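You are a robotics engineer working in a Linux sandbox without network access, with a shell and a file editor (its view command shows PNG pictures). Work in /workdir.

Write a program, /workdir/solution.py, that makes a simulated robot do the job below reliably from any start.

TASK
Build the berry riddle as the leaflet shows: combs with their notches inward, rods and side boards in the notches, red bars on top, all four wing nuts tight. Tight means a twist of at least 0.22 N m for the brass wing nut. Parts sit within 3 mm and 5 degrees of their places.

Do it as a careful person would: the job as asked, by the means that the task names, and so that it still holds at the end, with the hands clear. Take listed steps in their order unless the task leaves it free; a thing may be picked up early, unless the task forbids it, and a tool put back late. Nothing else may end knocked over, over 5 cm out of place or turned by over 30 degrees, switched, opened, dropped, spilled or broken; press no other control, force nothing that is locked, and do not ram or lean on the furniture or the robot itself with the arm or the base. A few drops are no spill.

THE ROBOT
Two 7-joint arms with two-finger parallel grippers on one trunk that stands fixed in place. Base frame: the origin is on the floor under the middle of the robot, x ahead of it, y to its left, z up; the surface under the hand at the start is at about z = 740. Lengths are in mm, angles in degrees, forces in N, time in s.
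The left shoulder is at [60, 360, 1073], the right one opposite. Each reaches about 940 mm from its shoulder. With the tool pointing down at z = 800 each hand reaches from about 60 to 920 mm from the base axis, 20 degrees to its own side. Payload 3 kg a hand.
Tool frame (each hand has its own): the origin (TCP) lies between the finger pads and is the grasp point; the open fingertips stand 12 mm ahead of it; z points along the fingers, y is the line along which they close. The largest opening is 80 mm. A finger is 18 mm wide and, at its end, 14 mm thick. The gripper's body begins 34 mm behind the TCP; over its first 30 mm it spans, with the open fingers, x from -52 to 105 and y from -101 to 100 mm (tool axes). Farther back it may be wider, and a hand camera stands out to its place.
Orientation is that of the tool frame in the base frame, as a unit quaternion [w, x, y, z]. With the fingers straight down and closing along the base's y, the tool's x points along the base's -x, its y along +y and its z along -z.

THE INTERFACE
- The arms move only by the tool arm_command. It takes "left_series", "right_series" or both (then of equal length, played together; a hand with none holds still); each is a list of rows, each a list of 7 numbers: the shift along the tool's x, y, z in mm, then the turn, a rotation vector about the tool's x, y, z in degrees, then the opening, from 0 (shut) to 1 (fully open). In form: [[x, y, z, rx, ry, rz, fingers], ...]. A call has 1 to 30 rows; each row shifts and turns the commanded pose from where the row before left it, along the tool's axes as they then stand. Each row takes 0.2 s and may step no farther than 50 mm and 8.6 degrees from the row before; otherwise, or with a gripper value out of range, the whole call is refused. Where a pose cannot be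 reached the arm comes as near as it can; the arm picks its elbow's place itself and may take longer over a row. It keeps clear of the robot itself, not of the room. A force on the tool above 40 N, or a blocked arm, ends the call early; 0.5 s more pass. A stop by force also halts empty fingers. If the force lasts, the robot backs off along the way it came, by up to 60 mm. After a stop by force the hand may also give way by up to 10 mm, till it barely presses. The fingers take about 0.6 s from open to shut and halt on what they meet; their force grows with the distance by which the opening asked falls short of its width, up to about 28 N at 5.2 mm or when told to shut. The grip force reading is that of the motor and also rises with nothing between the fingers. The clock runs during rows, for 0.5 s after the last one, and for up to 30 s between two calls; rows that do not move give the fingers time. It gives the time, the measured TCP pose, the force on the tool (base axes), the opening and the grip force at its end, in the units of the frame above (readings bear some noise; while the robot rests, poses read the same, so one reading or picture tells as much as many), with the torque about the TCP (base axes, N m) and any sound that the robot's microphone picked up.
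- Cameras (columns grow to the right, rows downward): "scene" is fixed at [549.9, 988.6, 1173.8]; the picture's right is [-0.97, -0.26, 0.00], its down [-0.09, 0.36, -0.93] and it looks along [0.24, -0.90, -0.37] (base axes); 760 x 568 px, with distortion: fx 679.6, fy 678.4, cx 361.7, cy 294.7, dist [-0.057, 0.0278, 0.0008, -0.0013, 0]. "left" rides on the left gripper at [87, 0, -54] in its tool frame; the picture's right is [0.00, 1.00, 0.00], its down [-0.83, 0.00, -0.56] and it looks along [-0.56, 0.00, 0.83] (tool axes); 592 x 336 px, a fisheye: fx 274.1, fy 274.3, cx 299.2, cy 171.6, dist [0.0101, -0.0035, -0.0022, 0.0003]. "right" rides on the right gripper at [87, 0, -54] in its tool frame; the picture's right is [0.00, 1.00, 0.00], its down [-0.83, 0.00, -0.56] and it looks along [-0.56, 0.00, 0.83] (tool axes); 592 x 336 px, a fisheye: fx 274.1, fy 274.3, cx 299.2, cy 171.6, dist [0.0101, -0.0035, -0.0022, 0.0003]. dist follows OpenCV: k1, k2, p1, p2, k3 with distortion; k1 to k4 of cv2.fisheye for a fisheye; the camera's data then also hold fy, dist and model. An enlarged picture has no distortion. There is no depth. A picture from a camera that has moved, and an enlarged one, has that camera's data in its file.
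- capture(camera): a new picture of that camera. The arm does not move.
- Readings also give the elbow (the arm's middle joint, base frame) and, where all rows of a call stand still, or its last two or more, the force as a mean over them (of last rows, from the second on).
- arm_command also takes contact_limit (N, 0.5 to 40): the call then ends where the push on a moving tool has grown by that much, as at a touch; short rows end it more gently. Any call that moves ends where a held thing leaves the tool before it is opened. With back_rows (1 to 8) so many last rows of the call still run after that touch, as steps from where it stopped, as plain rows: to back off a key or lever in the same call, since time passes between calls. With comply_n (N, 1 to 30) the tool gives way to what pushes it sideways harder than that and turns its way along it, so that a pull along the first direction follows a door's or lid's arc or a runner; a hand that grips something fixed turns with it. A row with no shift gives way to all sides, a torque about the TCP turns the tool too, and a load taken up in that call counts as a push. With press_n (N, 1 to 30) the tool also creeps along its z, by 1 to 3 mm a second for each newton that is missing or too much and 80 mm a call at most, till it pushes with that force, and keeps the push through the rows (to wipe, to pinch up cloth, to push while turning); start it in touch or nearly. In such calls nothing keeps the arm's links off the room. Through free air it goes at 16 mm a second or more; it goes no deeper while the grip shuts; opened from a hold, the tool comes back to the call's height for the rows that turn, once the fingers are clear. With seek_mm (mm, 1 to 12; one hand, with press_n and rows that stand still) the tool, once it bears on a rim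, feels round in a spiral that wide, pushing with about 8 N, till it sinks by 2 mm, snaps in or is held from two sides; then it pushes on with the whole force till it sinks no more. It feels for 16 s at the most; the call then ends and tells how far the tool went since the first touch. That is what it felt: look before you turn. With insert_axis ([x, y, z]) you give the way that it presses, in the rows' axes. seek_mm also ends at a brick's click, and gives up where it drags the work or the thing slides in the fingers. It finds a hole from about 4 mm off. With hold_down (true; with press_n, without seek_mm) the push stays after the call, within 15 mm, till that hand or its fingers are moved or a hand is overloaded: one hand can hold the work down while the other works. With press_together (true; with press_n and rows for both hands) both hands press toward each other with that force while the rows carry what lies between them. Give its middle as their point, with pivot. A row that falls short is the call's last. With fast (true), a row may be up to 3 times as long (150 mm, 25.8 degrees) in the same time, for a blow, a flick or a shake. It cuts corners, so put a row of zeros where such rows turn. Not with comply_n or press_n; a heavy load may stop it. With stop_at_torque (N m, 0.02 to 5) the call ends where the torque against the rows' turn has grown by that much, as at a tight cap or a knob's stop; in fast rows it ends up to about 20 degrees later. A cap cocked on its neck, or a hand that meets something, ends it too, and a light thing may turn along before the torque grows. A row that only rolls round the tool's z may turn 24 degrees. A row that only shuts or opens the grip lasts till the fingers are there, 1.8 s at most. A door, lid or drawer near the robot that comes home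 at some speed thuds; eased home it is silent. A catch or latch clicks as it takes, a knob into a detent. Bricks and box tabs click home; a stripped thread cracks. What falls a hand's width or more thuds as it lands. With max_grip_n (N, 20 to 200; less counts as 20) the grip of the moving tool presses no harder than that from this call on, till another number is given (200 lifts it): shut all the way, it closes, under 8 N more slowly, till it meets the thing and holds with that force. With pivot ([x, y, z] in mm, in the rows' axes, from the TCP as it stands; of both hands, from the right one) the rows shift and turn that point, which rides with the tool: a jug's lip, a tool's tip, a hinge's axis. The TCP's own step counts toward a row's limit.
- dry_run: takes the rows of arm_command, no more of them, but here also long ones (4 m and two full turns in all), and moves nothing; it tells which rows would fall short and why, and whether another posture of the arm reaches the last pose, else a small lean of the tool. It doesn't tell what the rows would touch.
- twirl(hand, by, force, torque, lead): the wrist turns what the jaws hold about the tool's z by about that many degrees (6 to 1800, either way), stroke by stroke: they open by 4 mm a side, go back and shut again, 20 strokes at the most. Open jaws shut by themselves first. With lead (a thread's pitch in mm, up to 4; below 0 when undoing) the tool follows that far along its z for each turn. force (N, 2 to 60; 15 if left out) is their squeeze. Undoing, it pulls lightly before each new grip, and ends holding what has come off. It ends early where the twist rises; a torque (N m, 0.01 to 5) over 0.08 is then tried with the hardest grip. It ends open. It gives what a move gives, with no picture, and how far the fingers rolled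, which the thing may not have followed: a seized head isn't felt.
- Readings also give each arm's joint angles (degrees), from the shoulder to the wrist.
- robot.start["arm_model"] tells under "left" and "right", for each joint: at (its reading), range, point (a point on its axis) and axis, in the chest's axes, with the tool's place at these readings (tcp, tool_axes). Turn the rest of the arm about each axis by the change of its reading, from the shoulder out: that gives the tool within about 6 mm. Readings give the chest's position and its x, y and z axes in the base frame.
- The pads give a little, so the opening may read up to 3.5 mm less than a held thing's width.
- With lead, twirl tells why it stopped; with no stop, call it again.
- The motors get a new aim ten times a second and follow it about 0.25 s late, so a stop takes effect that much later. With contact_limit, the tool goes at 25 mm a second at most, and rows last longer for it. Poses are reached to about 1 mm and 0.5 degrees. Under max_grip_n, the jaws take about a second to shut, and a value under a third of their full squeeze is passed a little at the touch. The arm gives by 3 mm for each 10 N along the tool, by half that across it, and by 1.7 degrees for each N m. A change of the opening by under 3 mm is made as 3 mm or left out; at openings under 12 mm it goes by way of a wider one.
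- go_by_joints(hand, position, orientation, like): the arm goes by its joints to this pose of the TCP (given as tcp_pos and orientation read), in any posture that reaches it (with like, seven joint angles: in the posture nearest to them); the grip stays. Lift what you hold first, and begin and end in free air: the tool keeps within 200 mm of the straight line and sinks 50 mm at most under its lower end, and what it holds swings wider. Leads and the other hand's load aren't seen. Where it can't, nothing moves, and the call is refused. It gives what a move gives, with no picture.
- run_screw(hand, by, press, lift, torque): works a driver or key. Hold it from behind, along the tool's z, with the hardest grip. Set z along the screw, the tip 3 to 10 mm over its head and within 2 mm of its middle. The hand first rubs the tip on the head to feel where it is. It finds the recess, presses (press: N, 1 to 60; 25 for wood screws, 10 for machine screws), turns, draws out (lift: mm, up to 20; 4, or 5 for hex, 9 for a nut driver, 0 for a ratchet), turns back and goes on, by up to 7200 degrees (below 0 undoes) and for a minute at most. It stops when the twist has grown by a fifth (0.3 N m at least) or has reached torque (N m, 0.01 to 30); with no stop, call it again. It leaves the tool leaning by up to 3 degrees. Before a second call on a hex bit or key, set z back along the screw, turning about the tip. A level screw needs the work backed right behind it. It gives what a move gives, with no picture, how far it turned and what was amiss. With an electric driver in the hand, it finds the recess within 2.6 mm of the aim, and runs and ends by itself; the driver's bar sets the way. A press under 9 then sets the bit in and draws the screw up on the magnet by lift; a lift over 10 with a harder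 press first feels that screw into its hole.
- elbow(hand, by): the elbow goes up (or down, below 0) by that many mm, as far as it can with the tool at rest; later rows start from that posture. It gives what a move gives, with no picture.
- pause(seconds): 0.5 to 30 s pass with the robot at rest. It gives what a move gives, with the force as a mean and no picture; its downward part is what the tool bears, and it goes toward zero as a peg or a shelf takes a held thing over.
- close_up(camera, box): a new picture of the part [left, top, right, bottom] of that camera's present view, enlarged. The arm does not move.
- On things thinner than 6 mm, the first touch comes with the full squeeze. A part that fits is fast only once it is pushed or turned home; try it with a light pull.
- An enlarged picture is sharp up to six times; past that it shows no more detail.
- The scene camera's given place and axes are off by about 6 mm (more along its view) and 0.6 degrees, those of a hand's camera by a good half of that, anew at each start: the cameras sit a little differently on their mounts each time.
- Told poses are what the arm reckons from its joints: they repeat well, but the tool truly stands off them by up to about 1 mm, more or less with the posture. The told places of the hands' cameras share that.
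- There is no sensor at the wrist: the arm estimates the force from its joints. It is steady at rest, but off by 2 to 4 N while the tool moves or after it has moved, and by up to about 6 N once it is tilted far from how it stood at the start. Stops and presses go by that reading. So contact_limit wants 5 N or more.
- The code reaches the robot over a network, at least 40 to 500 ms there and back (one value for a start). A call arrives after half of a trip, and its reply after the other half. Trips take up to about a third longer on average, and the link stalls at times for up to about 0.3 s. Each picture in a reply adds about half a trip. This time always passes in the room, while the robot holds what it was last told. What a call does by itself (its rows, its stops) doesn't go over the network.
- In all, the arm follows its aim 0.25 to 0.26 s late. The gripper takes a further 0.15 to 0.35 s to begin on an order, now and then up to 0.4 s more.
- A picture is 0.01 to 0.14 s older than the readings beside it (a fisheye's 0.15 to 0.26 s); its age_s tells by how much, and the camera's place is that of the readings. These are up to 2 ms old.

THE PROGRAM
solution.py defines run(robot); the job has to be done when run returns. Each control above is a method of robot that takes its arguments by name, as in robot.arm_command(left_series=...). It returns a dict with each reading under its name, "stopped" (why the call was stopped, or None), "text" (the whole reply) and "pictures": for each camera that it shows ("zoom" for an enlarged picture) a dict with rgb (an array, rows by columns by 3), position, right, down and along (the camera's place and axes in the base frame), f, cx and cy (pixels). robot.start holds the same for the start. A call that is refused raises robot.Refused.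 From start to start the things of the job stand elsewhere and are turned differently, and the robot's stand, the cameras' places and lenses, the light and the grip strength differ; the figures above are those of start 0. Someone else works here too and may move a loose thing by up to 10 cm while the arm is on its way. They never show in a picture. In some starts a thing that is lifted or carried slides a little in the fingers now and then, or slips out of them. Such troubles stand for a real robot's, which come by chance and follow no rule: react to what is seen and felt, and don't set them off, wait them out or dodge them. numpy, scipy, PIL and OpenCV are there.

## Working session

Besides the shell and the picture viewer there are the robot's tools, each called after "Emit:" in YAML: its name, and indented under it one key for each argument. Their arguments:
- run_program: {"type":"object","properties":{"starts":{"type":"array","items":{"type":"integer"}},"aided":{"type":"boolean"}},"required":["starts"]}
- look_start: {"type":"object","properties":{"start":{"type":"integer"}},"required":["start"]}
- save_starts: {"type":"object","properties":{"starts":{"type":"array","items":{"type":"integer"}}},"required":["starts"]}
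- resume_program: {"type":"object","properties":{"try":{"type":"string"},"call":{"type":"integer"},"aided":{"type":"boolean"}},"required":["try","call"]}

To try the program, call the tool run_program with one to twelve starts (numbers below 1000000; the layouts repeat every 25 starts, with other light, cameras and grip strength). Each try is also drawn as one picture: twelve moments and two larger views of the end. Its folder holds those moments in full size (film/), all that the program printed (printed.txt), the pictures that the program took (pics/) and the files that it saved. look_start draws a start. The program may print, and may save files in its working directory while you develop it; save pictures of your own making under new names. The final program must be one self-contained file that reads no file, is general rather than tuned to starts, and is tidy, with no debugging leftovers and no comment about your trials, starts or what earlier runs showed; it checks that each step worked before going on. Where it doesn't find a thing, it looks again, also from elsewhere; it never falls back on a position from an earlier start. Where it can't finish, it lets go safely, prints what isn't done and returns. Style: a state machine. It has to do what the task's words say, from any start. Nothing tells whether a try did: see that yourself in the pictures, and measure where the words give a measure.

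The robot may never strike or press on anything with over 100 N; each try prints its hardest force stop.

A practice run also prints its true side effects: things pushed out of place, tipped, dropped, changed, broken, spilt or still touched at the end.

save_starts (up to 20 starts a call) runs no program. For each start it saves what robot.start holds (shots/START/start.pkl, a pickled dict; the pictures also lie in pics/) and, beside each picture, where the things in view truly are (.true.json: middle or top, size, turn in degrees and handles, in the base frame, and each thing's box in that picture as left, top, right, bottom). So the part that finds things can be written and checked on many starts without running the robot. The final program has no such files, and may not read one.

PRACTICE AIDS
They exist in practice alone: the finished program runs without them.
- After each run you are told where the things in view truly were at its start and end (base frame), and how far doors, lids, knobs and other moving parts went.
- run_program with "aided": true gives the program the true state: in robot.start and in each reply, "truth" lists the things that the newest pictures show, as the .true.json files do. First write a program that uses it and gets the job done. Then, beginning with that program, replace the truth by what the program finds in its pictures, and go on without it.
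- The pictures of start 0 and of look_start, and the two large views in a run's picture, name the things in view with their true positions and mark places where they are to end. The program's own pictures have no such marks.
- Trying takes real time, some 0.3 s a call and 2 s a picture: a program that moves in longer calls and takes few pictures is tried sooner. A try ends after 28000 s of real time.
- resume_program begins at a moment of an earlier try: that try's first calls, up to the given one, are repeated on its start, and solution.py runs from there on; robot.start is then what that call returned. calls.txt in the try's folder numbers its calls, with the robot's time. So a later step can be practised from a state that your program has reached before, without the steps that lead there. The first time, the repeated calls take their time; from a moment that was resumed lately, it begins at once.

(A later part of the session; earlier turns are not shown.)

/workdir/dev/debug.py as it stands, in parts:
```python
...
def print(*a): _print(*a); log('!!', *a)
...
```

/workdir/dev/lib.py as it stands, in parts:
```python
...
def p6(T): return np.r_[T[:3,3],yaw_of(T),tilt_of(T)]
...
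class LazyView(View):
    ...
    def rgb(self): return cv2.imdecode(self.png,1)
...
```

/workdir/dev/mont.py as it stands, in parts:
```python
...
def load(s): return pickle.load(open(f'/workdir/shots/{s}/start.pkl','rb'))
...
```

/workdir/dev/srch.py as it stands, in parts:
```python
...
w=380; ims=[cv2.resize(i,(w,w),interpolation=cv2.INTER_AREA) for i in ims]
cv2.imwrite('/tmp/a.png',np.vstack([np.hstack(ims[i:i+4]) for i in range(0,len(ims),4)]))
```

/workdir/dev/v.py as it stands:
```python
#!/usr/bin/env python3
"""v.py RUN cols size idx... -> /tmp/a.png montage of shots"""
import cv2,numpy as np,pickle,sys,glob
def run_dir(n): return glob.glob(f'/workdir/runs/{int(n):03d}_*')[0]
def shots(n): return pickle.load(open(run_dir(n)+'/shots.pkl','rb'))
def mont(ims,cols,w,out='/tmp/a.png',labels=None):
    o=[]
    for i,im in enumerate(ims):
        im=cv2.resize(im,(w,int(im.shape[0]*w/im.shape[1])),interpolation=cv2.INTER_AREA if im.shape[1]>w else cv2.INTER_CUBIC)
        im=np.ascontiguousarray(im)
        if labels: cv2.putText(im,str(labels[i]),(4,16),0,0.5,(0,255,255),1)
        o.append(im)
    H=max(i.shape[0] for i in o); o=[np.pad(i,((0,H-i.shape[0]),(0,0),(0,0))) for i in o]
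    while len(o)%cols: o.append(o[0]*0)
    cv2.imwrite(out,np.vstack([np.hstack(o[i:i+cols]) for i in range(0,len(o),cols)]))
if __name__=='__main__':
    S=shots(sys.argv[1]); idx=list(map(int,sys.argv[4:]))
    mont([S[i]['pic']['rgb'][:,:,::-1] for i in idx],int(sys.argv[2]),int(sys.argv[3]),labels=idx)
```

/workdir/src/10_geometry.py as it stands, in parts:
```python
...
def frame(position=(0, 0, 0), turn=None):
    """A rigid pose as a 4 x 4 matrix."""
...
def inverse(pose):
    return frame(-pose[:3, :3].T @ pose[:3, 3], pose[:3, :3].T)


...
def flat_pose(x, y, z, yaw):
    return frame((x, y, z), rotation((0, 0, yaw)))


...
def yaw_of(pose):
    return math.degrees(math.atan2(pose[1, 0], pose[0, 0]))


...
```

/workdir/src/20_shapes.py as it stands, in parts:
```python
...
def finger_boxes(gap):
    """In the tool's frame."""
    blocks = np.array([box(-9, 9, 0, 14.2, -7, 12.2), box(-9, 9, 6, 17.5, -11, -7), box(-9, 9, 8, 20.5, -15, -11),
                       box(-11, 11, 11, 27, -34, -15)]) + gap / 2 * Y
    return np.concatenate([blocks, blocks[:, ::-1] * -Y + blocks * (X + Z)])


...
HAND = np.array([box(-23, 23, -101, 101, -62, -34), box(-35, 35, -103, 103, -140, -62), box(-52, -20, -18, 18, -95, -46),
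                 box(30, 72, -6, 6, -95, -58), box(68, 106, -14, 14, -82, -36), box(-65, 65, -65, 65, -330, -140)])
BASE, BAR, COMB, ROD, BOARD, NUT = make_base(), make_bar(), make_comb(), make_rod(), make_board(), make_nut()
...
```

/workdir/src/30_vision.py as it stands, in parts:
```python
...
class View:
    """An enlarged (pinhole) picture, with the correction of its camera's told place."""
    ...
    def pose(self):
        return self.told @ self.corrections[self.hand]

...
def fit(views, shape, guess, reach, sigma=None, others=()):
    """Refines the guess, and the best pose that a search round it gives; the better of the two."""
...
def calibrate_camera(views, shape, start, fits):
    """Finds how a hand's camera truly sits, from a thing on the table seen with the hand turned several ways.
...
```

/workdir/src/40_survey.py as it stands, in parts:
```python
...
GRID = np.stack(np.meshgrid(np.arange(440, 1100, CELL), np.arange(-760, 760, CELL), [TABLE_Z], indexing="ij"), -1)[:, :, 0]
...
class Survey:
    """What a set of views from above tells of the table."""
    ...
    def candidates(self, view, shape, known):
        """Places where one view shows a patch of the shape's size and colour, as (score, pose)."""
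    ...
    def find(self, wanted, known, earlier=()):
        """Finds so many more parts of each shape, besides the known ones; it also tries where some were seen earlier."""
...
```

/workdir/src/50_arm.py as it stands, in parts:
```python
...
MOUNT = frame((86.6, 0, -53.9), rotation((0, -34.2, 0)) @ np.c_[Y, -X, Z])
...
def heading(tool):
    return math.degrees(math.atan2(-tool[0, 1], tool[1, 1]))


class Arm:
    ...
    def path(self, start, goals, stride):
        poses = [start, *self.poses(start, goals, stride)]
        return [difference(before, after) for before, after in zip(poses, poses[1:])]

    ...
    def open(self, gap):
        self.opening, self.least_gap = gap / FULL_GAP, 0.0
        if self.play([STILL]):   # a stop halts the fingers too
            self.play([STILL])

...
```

```bash
cd /workdir && cat dev/debug.py; cat dev/r.py; cat dev/build.sh; cat dev/brief.sh; cat dev/lib.py 2>/dev/null || cat py
```

```text
# ================================================================ dev hooks
import pickle as _pk, os as _os, time as _time, traceback as _tb
RESUME = None
np.set_printoptions(precision=2, suppress=True, linewidth=220)
_LOG = open('log.txt', 'w', buffering=1); _G = dict(calls=0, views=0, t=0.0)
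_print = print
def log(*a): _print(*a, file=_LOG)
def print(*a): _print(*a); log('!!', *a)
def _p(T): return np.r_[T[:3, 3], yaw_of(T), tilt_of(T)] if T is not None else None
class _Proxy:
    def __init__(self, r): self._r = r; self.start = r.start; self.Refused = r.Refused
    def __getattr__(self, n):
        def f(**k):
            _G['calls'] += 1; r = getattr(self._r, n)(**k); _G['t'] = r.get('time', _G['t'])
            if r.get('stopped'): log('    stop c%d' % _G['calls'], r['stopped'][:200])
            if 'ound' in r.get('text', '') and n != 'close_up':
                log('    snd c%d' % _G['calls'], [l for l in r['text'].split('\n') if 'ound' in l])
            if 'truth' in r: _G['truth'] = r['truth']
            return r
        return f
_SH = {s.name: s for s in (BASE, BAR, COMB, ROD, BOARD, NUT, STUD)}
class _P(_pk.Pickler):
    def persistent_id(self, o):
        if isinstance(o, Shape): return ('shape', o.name)
        if isinstance(o, _Proxy): return ('robot', 0)
        if o is _G['robot'].Refused: return ('refused', 0)
        if isinstance(o, type) and o.__name__ in globals() and globals()[o.__name__] is o: return ('cls', o.__name__)
    def reducer_override(self, o):
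        if type(o).__name__ in globals() and globals()[type(o).__name__] is type(o) and not isinstance(o, enum.Enum) and type(o).__name__ != 'Rotation':
            return (object.__new__, (type(o),), o.__dict__)
        return NotImplemented
class _U(_pk.Unpickler):
    def persistent_load(self, i): return _SH[i[1]] if i[0] == 'shape' else _G['robot'] if i[0] == 'robot' else _G['robot'].Refused if i[0] == 'refused' else globals()[i[1]]
_look = Arm.look
def _look2(self, *a, **k):
    v = _look(self, *a, **k); _G['views'] += 1; v.n = _G['views']; j = _G['job']
    d = {k: x for k, x in v.__dict__.items() if k not in ('lab', 'rgb')}; d['png'] = cv2.imencode('.jpg', v.rgb, [1, 97, cv2.IMWRITE_JPEG_SAMPLING_FACTOR, cv2.IMWRITE_JPEG_SAMPLING_FACTOR_444])[1]
    d['parts'] = [(p.shape.name, p.pose) for p in j.bench.parts if p]; d['held'] = j.held; d['state'] = _G['state']
    d['part'] = j.move and j.move.part.shape.name; d['truth'] = _G.get('truth'); d['call'] = _G['calls']
    _pk.dump(d, _G['vf']); _G['vf'].flush(); return v
Arm.look = _look2
def _wrap(name):
    f = globals()[name]
    def g(views, shape, pose, *a, **k):
        _G['d'] = _G.get('d', 0) + 1
        try: r = f(views, shape, pose, *a, **k)
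        finally: _G['d'] -= 1
        if not _G['d'] and not _G.get('quiet'): log('    %s v%d %s s%.2f n%d' % (name, views[0].n, shape.name, r.support, r.points), difference(pose, r.pose))
        if not _G['d'] and not _G.get('quiet'): _pk.dump((views[0].n, shape.name, r.pose), _G['vf'])
        return r
    globals()[name] = g
_wrap('fit'); _wrap('refine')
_find = Survey.find
def _find2(self, *a):
    _G['quiet'] = 1; r = _find(self, *a); _G['quiet'] = 0
    log('    found', len(r), '; '.join('%s %.0f %.0f %.0f y%.0f t%.0f' % (p.shape.name, *_p(p.pose)) for p in sorted(r, key=lambda p: not p.astray))); return r
Survey.find = _find2
_align = Arm.align
def _align2(self, goal, *a):
    c = _G['calls']; e = difference(goal, self.pose); _align(self, goal, *a); log('    align', e, '->', difference(goal, self.pose), _G['calls'] - c)
Arm.align = _align2
_sink = Arm.sink
def _sink2(self, by, *a, **k):
    g = raised(self.aim, -by); r = _sink(self, by, *a, **k); log('    sink %.1f' % by, difference(g, self.pose), 'F', self.force); return r
Arm.sink = _sink2
_shut = Arm.shut
def _shut2(self, g):
    r = _shut(self, g)
    if _G['state'] != 'TIGHTEN' or not r: log('    shut %.1f -> %.1f' % (g, self.gap))
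    return r
Arm.shut = _shut2
_turn = Job.turn_nut
def _turn2(self, *a, **k):
    r = _turn(self, *a, **k); m = self.arm; log('    turn', a[1], _p(m.pose)[:3], 'h%.0f' % heading(m.pose), 'F', m.force, 'T', m.twist, 'gap', m.gap, r, 't%.0f' % _G['t']); return r
Job.turn_nut = _turn2
_open = Arm.open
def _open2(self, g):
    t = self.twist; _open(self, g)
    if _G['state'] == 'TIGHTEN' and g: log('    opened: twist', t, '->', self.twist)
Arm.open = _open2
def run(robot):
    _G['robot'] = _Proxy(robot); _G['vf'] = open('views.pk', 'wb'); sf = open('states.pk', 'wb'); t0 = _time.time()
    if RESUME:
        f = open(RESUME[0] + '/states.pk', 'rb'); _G['calls'] = RESUME[1]
        while True:
            c, name, blob = _pk.load(f)
            if c == RESUME[1] and (len(RESUME) < 3 or name == RESUME[2]): break
        import io, zlib; job = _U(io.BytesIO(zlib.decompress(blob))).load(); state = State[name]
        for a in job.arms: a.__dict__.setdefault('cast', None)
        if 'patch_job' in globals(): patch_job(job)
    else: job, state = Job(_G['robot']), State.CALIBRATE
    _G['job'] = job
    while state:
        import io, zlib; b = io.BytesIO(); _P(b).dump(job); _pk.dump((_G['calls'], state.name, zlib.compress(b.getvalue(), 1)), sf); sf.flush()
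        m = job.move; _G['state'] = state.name
        log('%s c%d t%.0f r%.0f' % (state.name, _G['calls'], _G['t'], _time.time() - t0), *(['%s %s at' % (m.arm.name, m.part.shape.name), _p(m.part.pose), 'to', _p(m.goal), 'grasp', inverse(m.grasp)[:3, 3], 'gap', m.gap, 'short', m.short, 'roll', m.roll] if state.name in ('PICK', 'DRAW_BASE', 'SHOVE') else []))
        try: state = job.step(state)
        except Exception: log(_tb.format_exc()); raise
    log('END c%d t%.0f r%.0f' % (_G['calls'], _G['t'], _time.time() - t0), job.arms[0].corrections and {k: difference(np.eye(4), v) for k, v in job.arms[0].corrections.items()})
def _quiet(cls, name):
    f = getattr(cls, name) if cls else globals()[name]
    def g(*a):
        q = _G.get('quiet'); _G['quiet'] = 1; t = _time.time(); r = f(*a); _G['quiet'] = q
        if cls: log('    search v%d %s %.0fs' % (a[0].views[0].n, a[0].shape.name, _time.time() - t), [(_p(p.pose), round(roll_of(p.pose))) for p in r])
        elif not q and r is not a[2]: log('    reconsider v%d s%.2f -> s%.2f' % (a[0][0].n, a[2].support, r.support), _p(r.pose))
        return r
    setattr(cls, name, g) if cls else globals().update({name: g})
_quiet(Search, 'find'); _quiet(None, 'reconsider')
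_unwind = Arm.unwind
def _unwind2(self):
    q = self.reading('joint angles'); t = _G['t']; _unwind(self); log('    unwind', self.name, q, '->', self.reading('joint angles'), difference(self.home, self.pose), 't%.0f' % (_G['t'] - t))
Arm.unwind = _unwind2
Arm.force = property(lambda self: np.array(self.reading('wrist_force')))
RESUME=('/workdir/runs/035_start96',255,'CHOOSE')
#!/bin/bash
# build.sh [extra files] : solution.py = src/* + extras
cd /workdir; cat src/*.py "$@" > solution.py; python3 -m py_compile solution.py && wc -l solution.py
#!/bin/bash
# brief.sh RUN : one line per move
d=$(ls -d /workdir/runs/$1* | head -1)
grep "^[A-Z!]" $d/log.txt | sed -E 's/ +/ /g; s/\.[0-9]*//g; s/ grasp.*//' | awk '{printf "%s | ", ($1 ~ /!!|END/) ? substr($0,1,110) : ($1 ~ /PICK|DRAW/) ? $1" "$2" "$4" "$5" "$6" "$8 $9" "$10" "$11" "$12 : substr($1,1,3) $2} /CHOOSE/ {print ""}' | cut -c1-400
import sys,glob; sys.path.insert(0,'/workdir/dev')
for _f in sorted(glob.glob('/workdir/src/*.py')): exec(compile(open(_f).read(),_f,'exec'))
from v import *
np.set_printoptions(precision=2,suppress=True,linewidth=200)
def draw(view,items,others=(),scale=1,im=None):
    if im is None: im=cv2.resize(view.rgb[:,:,::-1],None,fx=scale,fy=scale,interpolation=cv2.INTER_CUBIC).copy()
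    for shape,pose in items:
        s=Scan(view,shape,pose,others)
        if not len(s.points): continue
        pl,w=s.peaks(2)
        for p,a,b in zip(s.pixels,pl,w):
            q=(p+0.5)*scale-0.5
            cv2.circle(im,(int(q[0]*16),int(q[1]*16)),14,(0,255,0) if abs(a)<1.2 and b>.25 else (255,0,255),-1,cv2.LINE_AA,4)
    return im
def p6(T): return np.r_[T[:3,3],yaw_of(T),tilt_of(T)]
def rect(view,T,u0,u1,v0,v1,s=8,grid=True):
    """picture of the plane z=0 of frame T"""
    us=np.arange(u0,u1,1/s); vs=np.arange(v1,v0,-1/s); U,Vv=np.meshgrid(us,vs)
    px,_=view.project(apply(T,np.c_[U.ravel(),Vv.ravel(),0*U.ravel()]))
    im=cv2.remap(view.rgb[:,:,::-1],px.reshape(*U.shape,2).astype(np.float32),None,cv2.INTER_CUBIC)
    if grid:
        im=im.copy()
        for u in range(int(np.ceil(u0)),int(u1)):
            x=int(round((u-u0)*s)); cv2.line(im,(x,0),(x,10 if u%5==0 else 4),(255,255,255),1)
            if u%10==0: cv2.putText(im,str(u),(x-8,22),0,.35,(0,255,255),1)
        for v in range(int(np.ceil(v0)),int(v1)):
            y=int(round((v1-v)*s)); cv2.line(im,(0,y),(10 if v%5==0 else 4,y),(255,255,255),1)
            if v%10==0: cv2.putText(im,str(v),(12,y+3),0,.35,(0,255,255),1)
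    return im
def edges_along(view,T,a,b,w,thr=2.0):
    a=np.array(a,float);b=np.array(b,float);w=np.array(w,float); L=np.linalg.norm(b-a); t=np.arange(0,L,0.05)
    P=a+np.outer(t/L,b-a); P=P[:,None]+np.linspace(-1,1,15)[None,:,None]*w
    px,_=view.project(apply(T,P.reshape(-1,3))); c=sample(view.lab,px.reshape(len(t),15,2)).mean(1)
    g=np.linalg.norm(ndimage.gaussian_filter1d(c,3,axis=0,order=1),axis=1)*20
    k=np.where((g>thr)&(g>=ndimage.maximum_filter1d(g,21)))[0]; ax=np.argmax(abs(b-a))
    return ' '.join('%.2f(%d)'%(P[i,7,ax],g[i]) for i in k)
import pickle
def load_views(path):
    out,truth=pickle.load(open(path,'rb')); cor={'left':np.eye(4),'right':np.eye(4)}; V=[]
    for tag,d in out:
        v=View.__new__(View); v.__dict__.update(d); v.corrections=cor; v.tag=tag; v.usual_cast=None
        v.lab=cv2.cvtColor(cv2.GaussianBlur(v.rgb.astype(np.float32)/255,(0,0),0.7),cv2.COLOR_RGB2Lab); V.append(v)
    return V,truth,cor
NAMES={'riddle base':BASE,'birch rod':ROD,'notched comb':COMB,'side board':BOARD,'clamp bar':BAR,'brass wing nut':NUT}
def true_parts(truth):
    out=[]
    for t in truth:
        if t['name'] not in NAMES: continue
        s=NAMES[t['name']]; x,y,z=t['centre']
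        out.append((s,flat_pose(x,y,z if s is ROD else z-t['size'][2]/2,t['yaw']+(90 if s in(COMB,BAR) else 0))))
    return out
SH={s.name:s for s in (BASE,BAR,COMB,ROD,BOARD,NUT,STUD)}; SH.update(studs=STUD,riddle=BASE)
def views(run):
    d=glob.glob(f'/workdir/runs/{run}*')[0]; f=open(d+'/views.pk','rb'); V={}
    while True:
        try: e=pickle.load(f)
        except EOFError:
            first={}
            for v in V.values():
                if 'usual_cast' not in v.__dict__:
                    v.usual_cast=first.get(v.hand)
                    if v.hand not in first: first[v.hand]=v.cast
            return V
        if isinstance(e,tuple): V[e[0]].fits.append((SH[e[1]],e[2])); continue
        v=LazyView.__new__(LazyView); v.__dict__.update(e); v.fits=[]; V[v.n]=v
class LazyView(View):
    def rgb(self): return cv2.imdecode(self.png,1)
    def lab(self): return cv2.cvtColor(cv2.GaussianBlur(self.rgb.astype(np.float32)/255,(0,0),0.7),cv2.COLOR_RGB2Lab)
def recal(V):
    cor=V[1].corrections={'left':np.eye(4),'right':np.eye(4)}
    for v in V.values(): v.corrections=cor
    for o in (1,6):
        vs=[V[i] for i in range(o,o+5)]; b=Survey(vs[:1]).find({BASE:1},[])[0]
        F=[fit([v],BASE,b.pose,[14,14,7,2,2,2]) for v in vs]
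        T,e=calibrate_camera(vs,BASE,flat_pose(*b.pose[:2,3],740,yaw_of(b.pose)),F)
        print([round(f.support,2) for f in F],p6(T),round(e,2),difference(np.eye(4),cor[vs[0].hand]))
import io,zlib,types
class _U(pickle.Unpickler):
    def persistent_load(self,i): return SH[i[1]] if i[0]=='shape' else types.SimpleNamespace(Refused=KeyError) if i[0]=='robot' else KeyError if i[0]=='refused' else globals()[i[1]]
def job_at(run,call,name=None):
    f=open(glob.glob(f'/workdir/runs/{run}*')[0]+'/states.pk','rb')
    while True:
        c,n,b=pickle.load(f)
        if c==call and name in(None,n): return _U(io.BytesIO(zlib.decompress(b))).load()
def bench_map(B):
    im=np.dstack([B.free*120]*3).astype(np.uint8); im[cells(B.fixed)]=(0,0,255)
    for p in B.parts: im[cells(p.points)]=255
    return im[::-1,::-1]
_job_at=job_at
def job_at(*a):
    j=_job_at(*a)
    for k in ('vacated','blocked'): j.bench.__dict__.setdefault(k,[])
    for s in j.bench.seats: s.__dict__.setdefault('twist',1.0*s.__dict__.get('tight',0))
    return j
```

View /workdir/runs/039_start127/film.png

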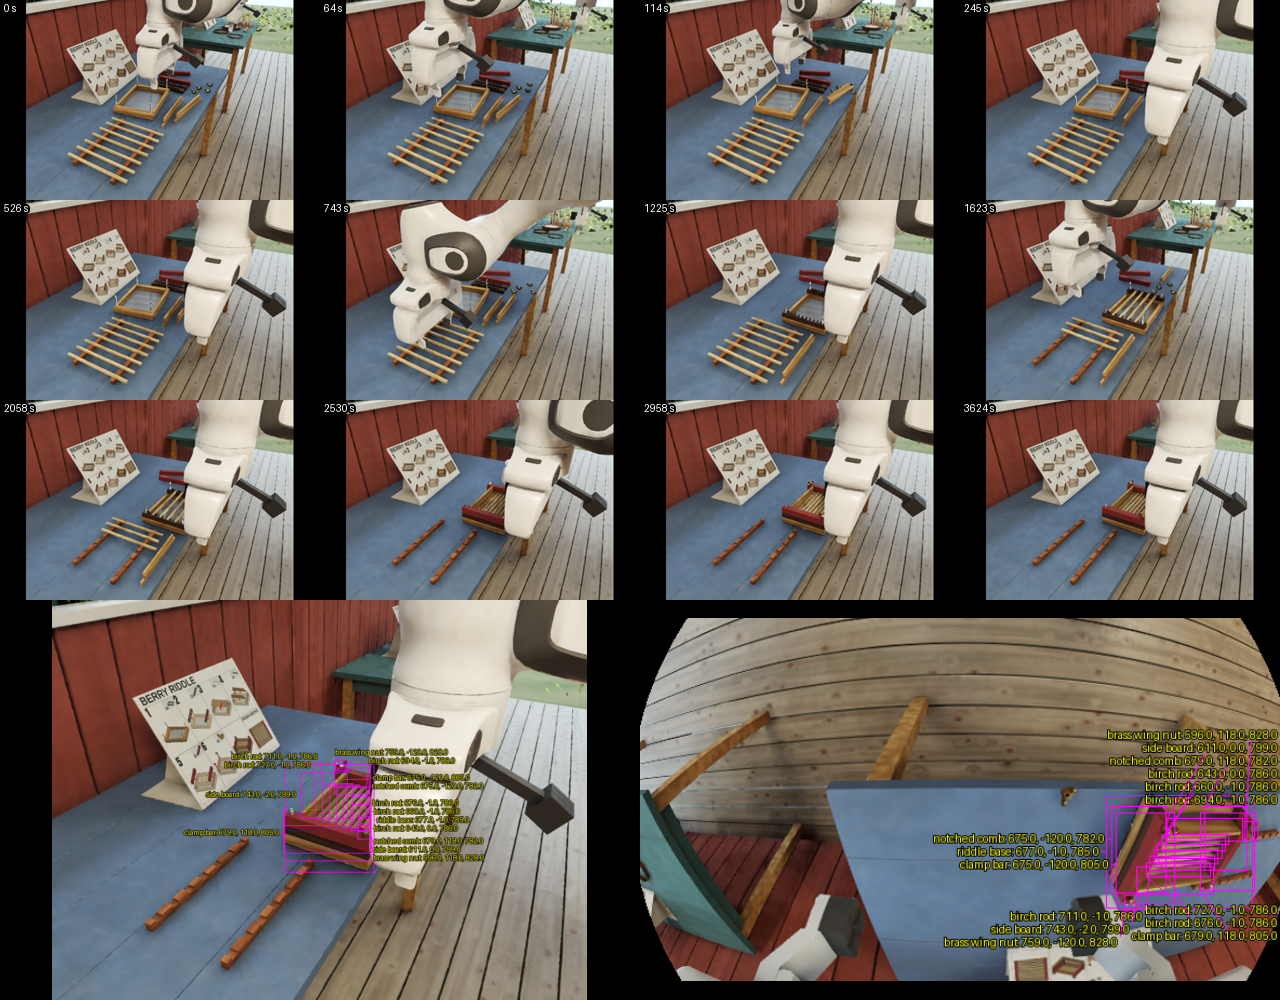

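```bash
cd /workdir && sed -n 1,95p src/30_vision.py; grep -n "def look" -A28 src/50_arm.py; ls runs/039_start127/pics | tail -8; cat runs/039_start127/pics/$(ls runs/039_start127/pics | grep json | tail -2 | head -1)
```

```text
# ---------------------------------------------------------------- fitting shapes to pictures

TABLE_TINT = np.array([0, -2.8, -11.0])


class View:
    """An enlarged (pinhole) picture, with the correction of its camera's told place."""

    def __init__(self, picture, corrections, hand, usual_cast):
        u, _, vt = np.linalg.svd(np.c_[picture["right"], picture["down"], picture["along"]])
        self.told = frame(picture["position"], u @ vt)
        self.corrections, self.hand, self.usual_cast, self.screens = corrections, hand, usual_cast, []
        self.f, self.centre = picture["f"], np.array([picture["cx"], picture["cy"]]) - 0.5
        self.rgb = np.ascontiguousarray(picture["rgb"], np.uint8)
        self.size = np.array(self.rgb.shape[1::-1])
        self.lab = cv2.cvtColor(cv2.GaussianBlur(self.rgb.astype(np.float32) / 255, (0, 0), 0.7), cv2.COLOR_RGB2Lab)

    @property
    def pose(self):
        return self.told @ self.corrections[self.hand]

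    def cast(self):
        """The table's lightness, and how the camera tints it; where grey passes for its blue, the usual cast holds."""
        light, a, b = self.lab.transpose(2, 0, 1)
        blue = (a < 3) & (b < 1) & (light > 15)
        casts = [np.median(self.lab[blue], axis=0) - TABLE_TINT if blue.mean() > 0.1 else None, self.usual_cast]
        return min((cast for cast in casts if cast is not None), key=lambda cast: cast[2], default=np.array([50.0, 0, 0]))

    def colours(self):
        """The pixels of each of the colours on the table."""
        light = self.lab[..., 0]
        a, b = (self.lab[..., channel] - 0.8 * self.cast[channel] * np.minimum(light / self.cast[0], 1) for channel in (1, 2))
        hue, chroma = np.degrees(np.arctan2(b, a)), np.hypot(a, b)
        return {"table": (b < -1.5) & (a < 5),
                "brass": (b > 3) & (hue > 60),
                "wood": (hue > 66) & (hue < 112) & (chroma > 15),
                "brown": (hue > 20) & (hue < 75) & (a > 1.5) & (chroma < 28) & (light < 58),
                "red": (np.abs(hue) < 43) & (a > 20),
                "bright": (chroma > 13) & (b > 3),
                "white": (chroma < 20) & (b > 0) & (light > 55)}

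    def project(self, points, camera=None):
        """Pixels and depths of points."""
        local = apply(inverse(self.pose if camera is None else camera), points)
        depth = np.maximum(local[:, 2], 1e-3)
        return self.centre + self.f * local[:, :2] / depth[:, None], local[:, 2]

    def at_height(self, pixels, z):
        """Where the sight lines through pixels are at a height."""
        rays = np.c_[(pixels - self.centre) / self.f, np.ones(len(pixels))] @ self.pose[:3, :3].T
        return self.pose[:3, 3] + rays * ((z - self.pose[2, 3]) / np.minimum(rays[:, 2], -1e-3))[:, None]

    def sees(self, points, others=(), border=4):
        pixels, depth = self.project(points)
        seen = (depth > 12) & ((pixels > border) & (pixels < self.size - 1 - border)).all(1)
        for boxes, pose in [*others, *self.screens]:
            if seen.any():
                back = inverse(pose)
                eye, local = apply(back, self.pose[:3, 3]), apply(back, points[seen])
                if rays_blocked(eye, local, np.array([[boxes[:, 0].min(0), boxes[:, 1].max(0)]])).any():
                    seen[seen] = ~rays_blocked(eye, local, boxes)
        return seen


def sample(image, pixels):
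    flat = pixels.reshape(len(pixels), -1, 2).astype(np.float32)
    values = cv2.remap(image, flat, None, cv2.INTER_LINEAR, borderMode=cv2.BORDER_REPLICATE)
    return values.reshape(pixels.shape[:-1] + image.shape[2:])


class Scan:
    """How strong the picture's edges are across each visible edge point of a shape."""

    def __init__(self, view, shape, pose, others):
        self.view, self.shape = view, shape
        points, tangents, outward = shape.outline(apply(inverse(pose), view.pose[:3, 3]))
        seen = view.sees(apply(pose, points), others)
        points, tangents, outward = points[seen], tangents[seen], outward[seen]
        pixels, _ = view.project(apply(pose, points))
        along = view.project(apply(pose, points + 0.1 * tangents))[0] - pixels
        away = view.project(apply(pose, points + 0.1 * outward))[0] - pixels
        normals = unit(along)[:, ::-1] * [1, -1]
        normals *= np.where((normals * away).sum(1) < 0, -1, 1)[:, None]
        cells = np.c_[pixels // 2.5, np.round(np.abs(normals[:, 0]) * 2)]
        keep = np.unique(cells, axis=0, return_index=True)[1] if len(cells) else np.zeros(0, int)
        rim = keep[outward[keep].any(1)]
        if len(rim):  # A crease that runs right beside the outline cannot be told from it.
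            apart = pixels[keep, None] - pixels[rim]
            beside = ((np.abs((apart * normals[rim]).sum(2)) < 3) & (np.linalg.norm(apart, axis=2) < 25)
                      & (np.abs(normals[keep] @ normals[rim].T) > 0.99))
            keep = keep[outward[keep].any(1) | ~beside.any(1)]
        self.points, self.pixels, self.normals = points[keep], pixels[keep], normals[keep]
        self.on_outline = outward[keep].any(1)
200:    def look(self, points, margin=10):
201-        """An enlarged picture of the part of the view in which the points lie."""
202-        local = apply(inverse(self.pose @ MOUNT @ self.corrections[self.name]), points)
203-        angle = np.arctan2(np.hypot(local[:, 0], local[:, 1]), local[:, 2])
204-        pixels = [self.lens["cx"], self.lens["cy"]] + self.lens["f"] * angle[:, None] * unit(local[:, :2])
205-        size = np.array(self.lens["rgb"].shape[1::-1])
206-        half = np.maximum(80, np.ptp(pixels, axis=0) / 2 + margin)
207-        middle = (pixels.min(0) + pixels.max(0)) / 2
208-        corners = np.r_[np.clip(middle - half, 0, size - 30), np.clip(middle + half, 30, size)]
209-        reply = self.robot.close_up(camera=self.name, box=[int(value) for value in corners])
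210-        view = View(reply["pictures"]["zoom"], self.corrections, self.name, self.cast)
211-        self.cast = view.cast if self.cast is None else self.cast
212-        view.tool = view.told @ inverse(MOUNT)
213-        view.screens.append((np.concatenate([HAND[:2], finger_boxes(self.gap)]) + [[-1.5], [1.5]], view.tool))
214-        return view
215-
216-
983_zoom.json
983_zoom.png
985_zoom.json
985_zoom.png
989_zoom.json
989_zoom.png
991_zoom.json
991_zoom.png
{"position": [517.7, -161.3, 890.3], "right": [-0.4735, 0.8807, 0.01], "down": [0.7262, 0.3841, 0.5701], "along": [0.4983, 0.2772, -0.8215], "f": 863.4, "cx": 292.6, "cy": -64.3, "age_s": 0.248}
```

```bash
cd /workdir && cat >> dev/lib.py <<'EOF'
import json,os
def pics(run):
    """Views from a clean run's pictures, keyed by their numbers"""
    d=glob.glob(f'/workdir/runs/{run}*')[0]+'/pics'; cor={'left':np.eye(4),'right':np.eye(4)}; out={}
    for f in sorted(glob.glob(d+'/*_zoom.json'),key=lambda f:int(os.path.basename(f).split('_')[0])):
        out[int(os.path.basename(f).split('_')[0])]=(f[:-5],json.load(open(f)))
    def get(n,hand,gap=80):
        f,j=out[n]; p=dict(j); p['rgb']=cv2.imread(f+'.png')[:,:,::-1]
        v=View(p,cor,hand,casts.get(hand)); casts.setdefault(hand,v.cast); v.tool=v.told@inverse(MOUNT); v.n=n
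        v.screens.append((np.concatenate([HAND[:2], finger_boxes(gap)]) + [[-1.5], [1.5]], v.tool)); return v
    casts={}; ks=list(out)
    for o,h in ((0,'left'),(5,'right')):
        vs=[get(k,h) for k in ks[o:o+5]]; b=Survey(vs[:1]).find({BASE:1},[])[0]
        F=[fit([v],BASE,b.pose,[14,14,7,2,2,2]) for v in vs]
        T,e=calibrate_camera(vs,BASE,flat_pose(*b.pose[:2,3],740,yaw_of(b.pose)),F); print(h,round(e,2),p6(T))
    return out,get
EOF
cat > /tmp/e.py <<'EOF'
from lib import *
out,get=pics('039_start127')
for k,(f,j) in out.items():
    u,_,vt=np.linalg.svd(np.c_[j['right'],j['down'],j['along']]); t=frame(j['position'],u@vt)@inverse(MOUNT)
    if t[2,3]>1020: print(k,t[:3,3].round(),end=' | ')
print(len(out), list(out)[-60:])
EOF
./py /tmp/e.py; grep -c close_up runs/039_start127/calls.txt; ls runs/039_start127/pics | sort -n | tail -3
```

```text
left 0.28 [853.95 -14.51 739.96  98.73   0.  ]
right 0.14 [853.42 -15.33 739.94  98.55   0.  ]
3 [ 720.   60. 1030.] | 17 [ 719.  -60. 1029.] | 30 [ 644. -110. 1070.] | 32 [ 734. -380. 1070.] | 36 [ 735.  110. 1070.] | 39 [ 645.  380. 1070.] | 57 [ 604. -160. 1030.] | 60 [ 695. -430. 1030.] | 64 [ 695.  159. 1030.] | 66 [ 605.  430. 1031.] | 93 [ 675.  -69. 1100.] | 95 [ 765. -340. 1100.] | 98 [ 764.   69. 1100.] | 101 [ 675.  339. 1100.] | 191 [ 735.  110. 1070.] | 193 [ 645.  380. 1070.] | 198 [ 645. -109. 1070.] | 200 [ 735. -380. 1070.] | 213 [ 695.  160. 1030.] | 215 [ 605.  430. 1031.] | 218 [ 605. -160. 1029.] | 220 [ 694. -430. 1030.] | 331 [ 645. -110. 1070.] | 334 [ 735. -380. 1069.] | 337 [ 735.  110. 1068.] | 339 [ 645.  380. 1072.] | 350 [ 695.  160. 1031.] | 352 [ 605.  430. 1032.] | 355 [ 605. -160. 1029.] | 357 [ 695. -430. 1030.] | 512 [ 735.  109. 1070.] | 514 [ 645.  379. 1071.] | 517 [ 645. -110.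 1070.] | 519 [ 735. -380. 1069.] | 531 [ 695.  159. 1030.] | 533 [ 605.  430. 1031.] | 536 [ 605. -159. 1030.] | 538 [ 695. -430. 1030.] | 638 [ 735.  110. 1070.] | 641 [ 645.  380. 1070.] | 644 [ 645. -109. 1070.] | 646 [ 734. -380. 1069.] | 657 [ 695.  160. 1030.] | 659 [ 605.  430. 1030.] | 662 [ 605. -160. 1029.] | 664 [ 695. -430. 1029.] | 716 [ 765.   71. 1100.] | 718 [ 675.  341. 1100.] | 721 [ 676.  -69. 1100.] | 723 [ 764. -340. 1100.] | 1241 [ 645. -110. 1070.] | 1243 [ 734. -380. 1070.] | 1248 [ 735.  110. 1070.] | 1250 [ 645.  380. 1070.] | 1262 [ 604. -159. 1030.] | 1264 [ 694. -430. 1030.] | 1267 [ 696.  160. 1031.] | 1269 [ 605.  430. 1031.] | 1329 [ 674.  -70. 1100.] | 1331 [ 763. -340. 1100.] | 1334 [ 766.   70. 1100.] | 1336 [ 675.  340. 1101.] | 1396 [ 644. -110. 1070.] | 1398 [ 733. -380. 1069.] | 1401 [ 735.  110. 1070.] | 1403 [ 646.  380. 1070.] | 471 [1325, 1327, 1329, 1331, 1334, 1336, 1339, 1341, 1343, 1345, 1348, 1350, 1352, 1354, 1356, 1358, 1360, 1362, 1366, 1368, 1370, 1372, 1375, 1377, 1379, 1381, 1384, 1386, 1388, 1390, 1392, 1394, 1396, 1398, 1401, 1403, 1406, 1408, 1410, 1412, 1415, 1417, 1419, 1421, 1424, 1426, 1428, 1430, 1433, 1435, 1437, 1439, 1442, 1444, 1446, 1448, 1451, 1453, 1455, 1457]
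471
1455_zoom.png
1457_zoom.json
1457_zoom.png
```

```bash
cd /workdir && cat > /tmp/e.py <<'EOF'
from lib import *
out,get=pics('039_start127')
ims=[]
for k in (30,32,1241,1243,1262,1264,1329,1396):
    v=get(k,'right'); im=v.rgb[:,:,::-1].copy(); cv2.putText(im,str(k),(5,20),0,.7,(0,255,255),2); ims.append(cv2.resize(im,(450,450)))
cv2.imwrite('/tmp/a.png',np.vstack([np.hstack(ims[:4]),np.hstack(ims[4:])]))
for ks in ((1241,1243,1248,1250),(1262,1264,1267,1269),(1329,1331,1334,1336),(1396,1398,1401,1403)):
    vs=[get(k,h) for k,h in zip(ks,('right','right','left','left'))]
    S=Survey(vs); print('edge',GRID[S.table&(abs(GRID[...,1]+190)<10),0].min(),GRID[S.inner&(abs(GRID[...,1]+190)<10),0].min())
    for v in vs: print([(round(s,2),p6(p)[:2]) for s,p in S.candidates(v,NUT,[]) if p[1,3]<-140 and p[0,3]<620][:3])
EOF
./py /tmp/e.py
```

```text
left 0.28 [853.95 -14.51 739.96  98.73   0.  ]
right 0.14 [853.42 -15.33 739.94  98.55   0.  ]
edge 568.0 578.0
[(np.float32(0.66), array([ 575., -273.])), (np.float32(0.64), array([ 575.15, -272.76])), (np.float32(0.61), array([ 575.46, -271.71]))]
[(np.float32(0.51), array([ 575., -274.])), (np.float32(0.46), array([ 575.19, -275.12])), (np.float32(0.45), array([ 575.94, -273.83]))]
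[]
[]
edge 566.0 576.0
[(np.float32(0.69), array([ 572.26, -271.84])), (np.float32(0.67), array([ 572.95, -272.47])), (np.float32(0.62), array([ 573.61, -272.14]))]
[(np.float32(0.51), array([ 574., -276.])), (np.float32(0.49), array([ 575.91, -274.11])), (np.float32(0.46), array([ 576.64, -274.81]))]
[]
[]
edge 568.0 578.0
[(np.float32(0.61), array([ 574., -271.])), (np.float32(0.57), array([ 575.14, -271.52])), (np.float32(0.53), array([ 574.6 , -272.64]))]
[(np.float32(0.45), array([ 573.81, -269.83]))]
[]
[]
edge 568.0 578.0
[(np.float32(0.65), array([ 574., -273.])), (np.float32(0.62), array([ 575.56, -272.31])), (np.float32(0.59), array([ 576.19, -272.71]))]
[(np.float32(0.49), array([ 574., -275.])), (np.float32(0.45), array([ 574.71, -276.05])), (np.float32(0.43), array([ 577.67, -273.56]))]
[]
[]
```

View /tmp/a.png

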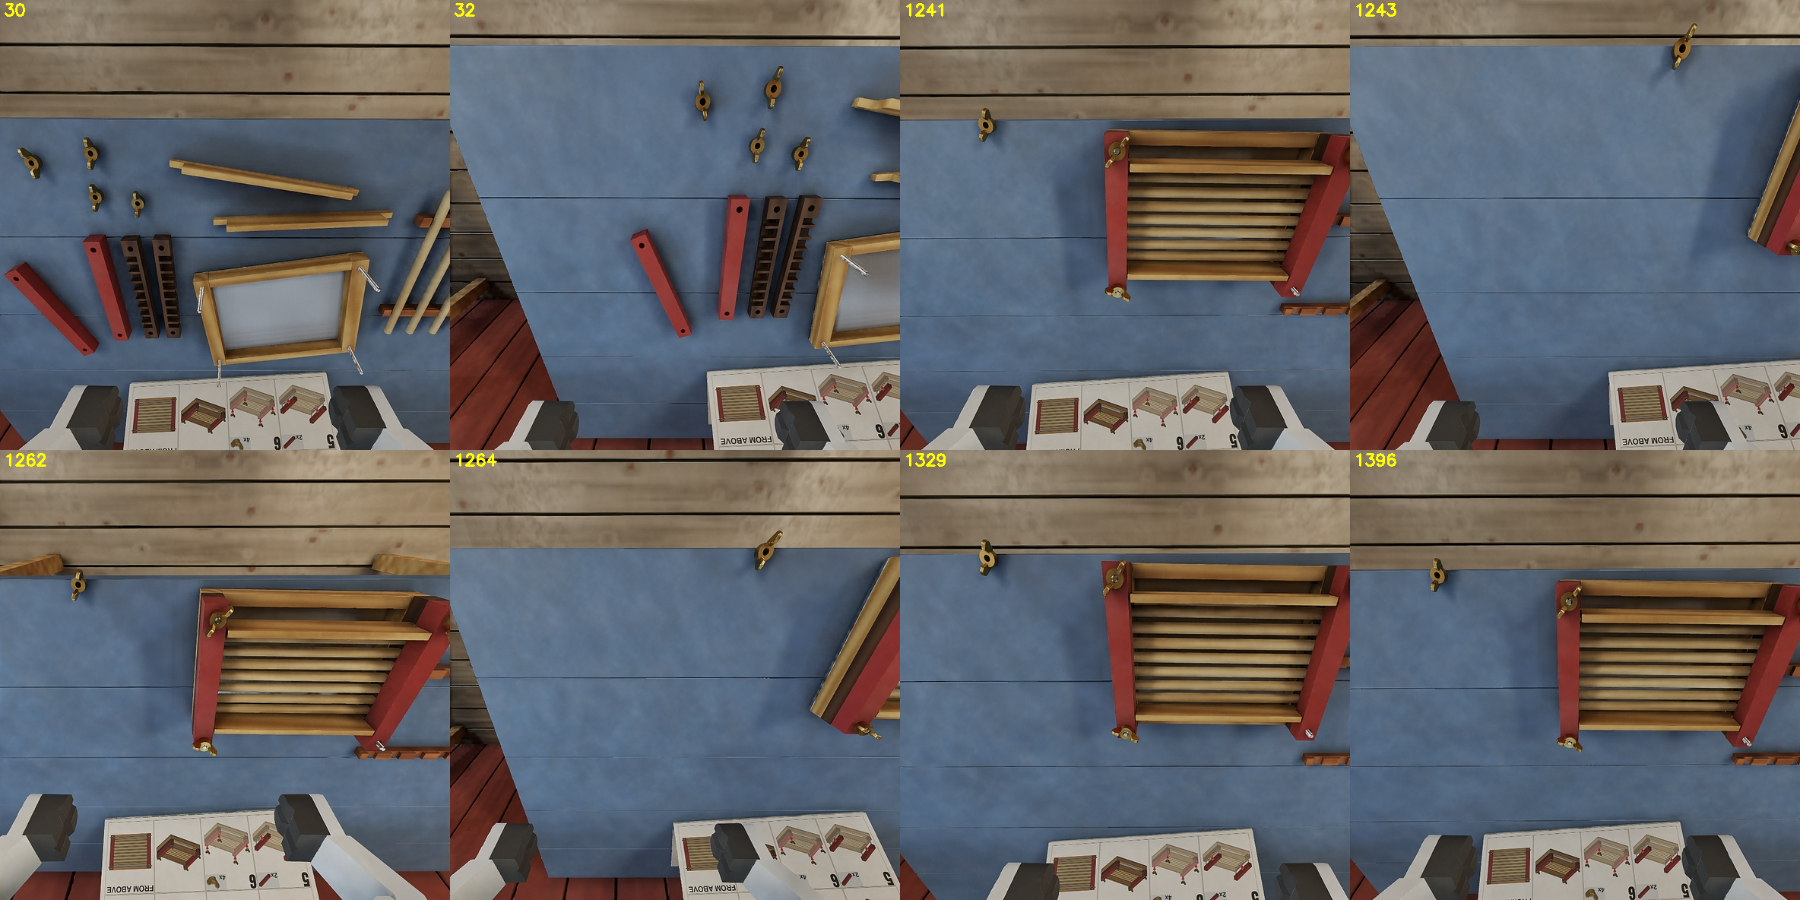

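```bash
cd /workdir && cat runs/039_start124/printed.txt; cat > /tmp/e.py <<'EOF'
from lib import *
out,get=pics('039_start124')
for k,(f,j) in list(out.items())[10:75]:
    u,_,vt=np.linalg.svd(np.c_[j['right'],j['down'],j['along']]); t=frame(j['position'],u@vt)@inverse(MOUNT)
    print(k,t[:3,3].round(),round(heading(t)),end=' | ')
ims=[]
for k in list(out)[13:45]:
    f,j=out[k]; im=cv2.imread(f+'.png'); cv2.putText(im,str(k),(5,40),0,1.2,(0,255,255),3); ims.append(cv2.resize(im,(240,240)))
cv2.imwrite('/tmp/a.png',np.vstack([np.hstack(ims[i:i+8]) for i in range(0,32,8)]))
EOF
./py /tmp/e.py
```

```text
PICK: the board lies otherwise than it seemed to
PARK: the board met something over the table
PARK: the board met something over the table
PARK: the board met something over the table
PARK: the board met something over the table
PARK: the board met something over the table
PARK: the board met something over the table
PARK: the board met something over the table
PARK: the board met something over the table
PARK: the board met something over the table
PARK: the board met something over the table
PICK: a board has been moved
PICK: a board has been moved
no way is found to fetch the next part
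A nut is tight, at 0.63 N m.
A nut is tight, at 0.59 N m.
A nut is tight, at 0.57 N m.
A nut is tight, at 0.48 N m.
left 0.29 [841.63 -16.81 739.73  91.4    0.  ]
right 0.17 [841.09 -16.26 740.01  91.29   0.  ]
30 [ 645. -109. 1070.] 0 | 32 [ 734. -380. 1070.] 0 | 36 [ 735.  110. 1070.] 0 | 39 [ 645.  380. 1071.] 0 | 42 [ 631. -158.  886.] -162 | 44 [ 631. -159.  798.] -161 | 51 [ 632. -159.  886.] -162 | 54 [610. 188. 885.] -90 | 61 [610. 188. 885.] -90 | 65 [696. -66. 886.] 83 | 67 [694. -65. 805.] 83 | 75 [694. -65. 885.] 83 | 77 [ 680. -327.  885.] 90 | 84 [ 679. -328.  884.] 90 | 88 [631.  54. 885.] -84 | 90 [631.  53. 806.] -84 | 94 [630.  54. 886.] -84 | 96 [630.  54. 811.] -84 | 103 [631.  54. 886.] -84 | 105 [611. 405. 885.] -90 | 110 [612. 405. 885.] -90 | 115 [680.  32. 885.] -90 | 119 [681.  33. 885.] -90 | 124 [711.  34. 885.] -90 | 128 [711.  33. 885.] -90 | 133 [631.  33. 885.] -90 | 137 [631.  32. 885.] -90 | 142 [591.  32. 885.] -90 | 146 [591.  34. 885.] -90 | 151 [682. 141. 886.] 0 | 155 [683. 142. 886.] 0 | 160 [702. 561. 885.] 0 | 164 [702. 561. 885.] 0 | 169 [703. 609. 885.] 0 | 173 [703. 609. 885.] 0 | 178 [793. 537. 884.] 0 | 182 [793. 536. 885.] 0 | 186 [781. 585. 885.] 0 | 191 [784. 585. 885.] 0 | 195 [634.  52. 885.] -84 | 203 [ 735.  110. 1070.] 0 | 205 [ 644.  380. 1070.] 0 | 208 [ 645. -109. 1069.] 0 | 211 [ 735. -379. 1070.] 0 | 215 [627. 113. 885.] -84 | 217 [626. 111. 806.] -84 | 223 [626. 112. 885.] -84 | 225 [610. 405. 885.] -90 | 232 [611. 405. 885.] -90 | 235 [751. -17. 884.] 91 | 237 [751. -18. 801.] 91 | 246 [680. -29. 915.] 90 | 248 [ 645. -110. 1071.] 0 | 250 [ 736. -380. 1070.] 0 | 254 [ 735.  110. 1071.] 0 | 256 [ 645.  381. 1071.] 0 | 259 [767. 134. 971.] 0 | 261 [647. 104. 970.] 0 | 263 [647.   4. 971.] 0 | 265 [749. -16. 971.]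 0 | 268 [ 695.  160. 1031.] 0 | 270 [ 605.  431. 1030.] 0 | 273 [ 605. -159. 1030.] 0 | 275 [ 695. -430. 1030.] 0 | 279 [767. 134. 971.] 0 | 
```

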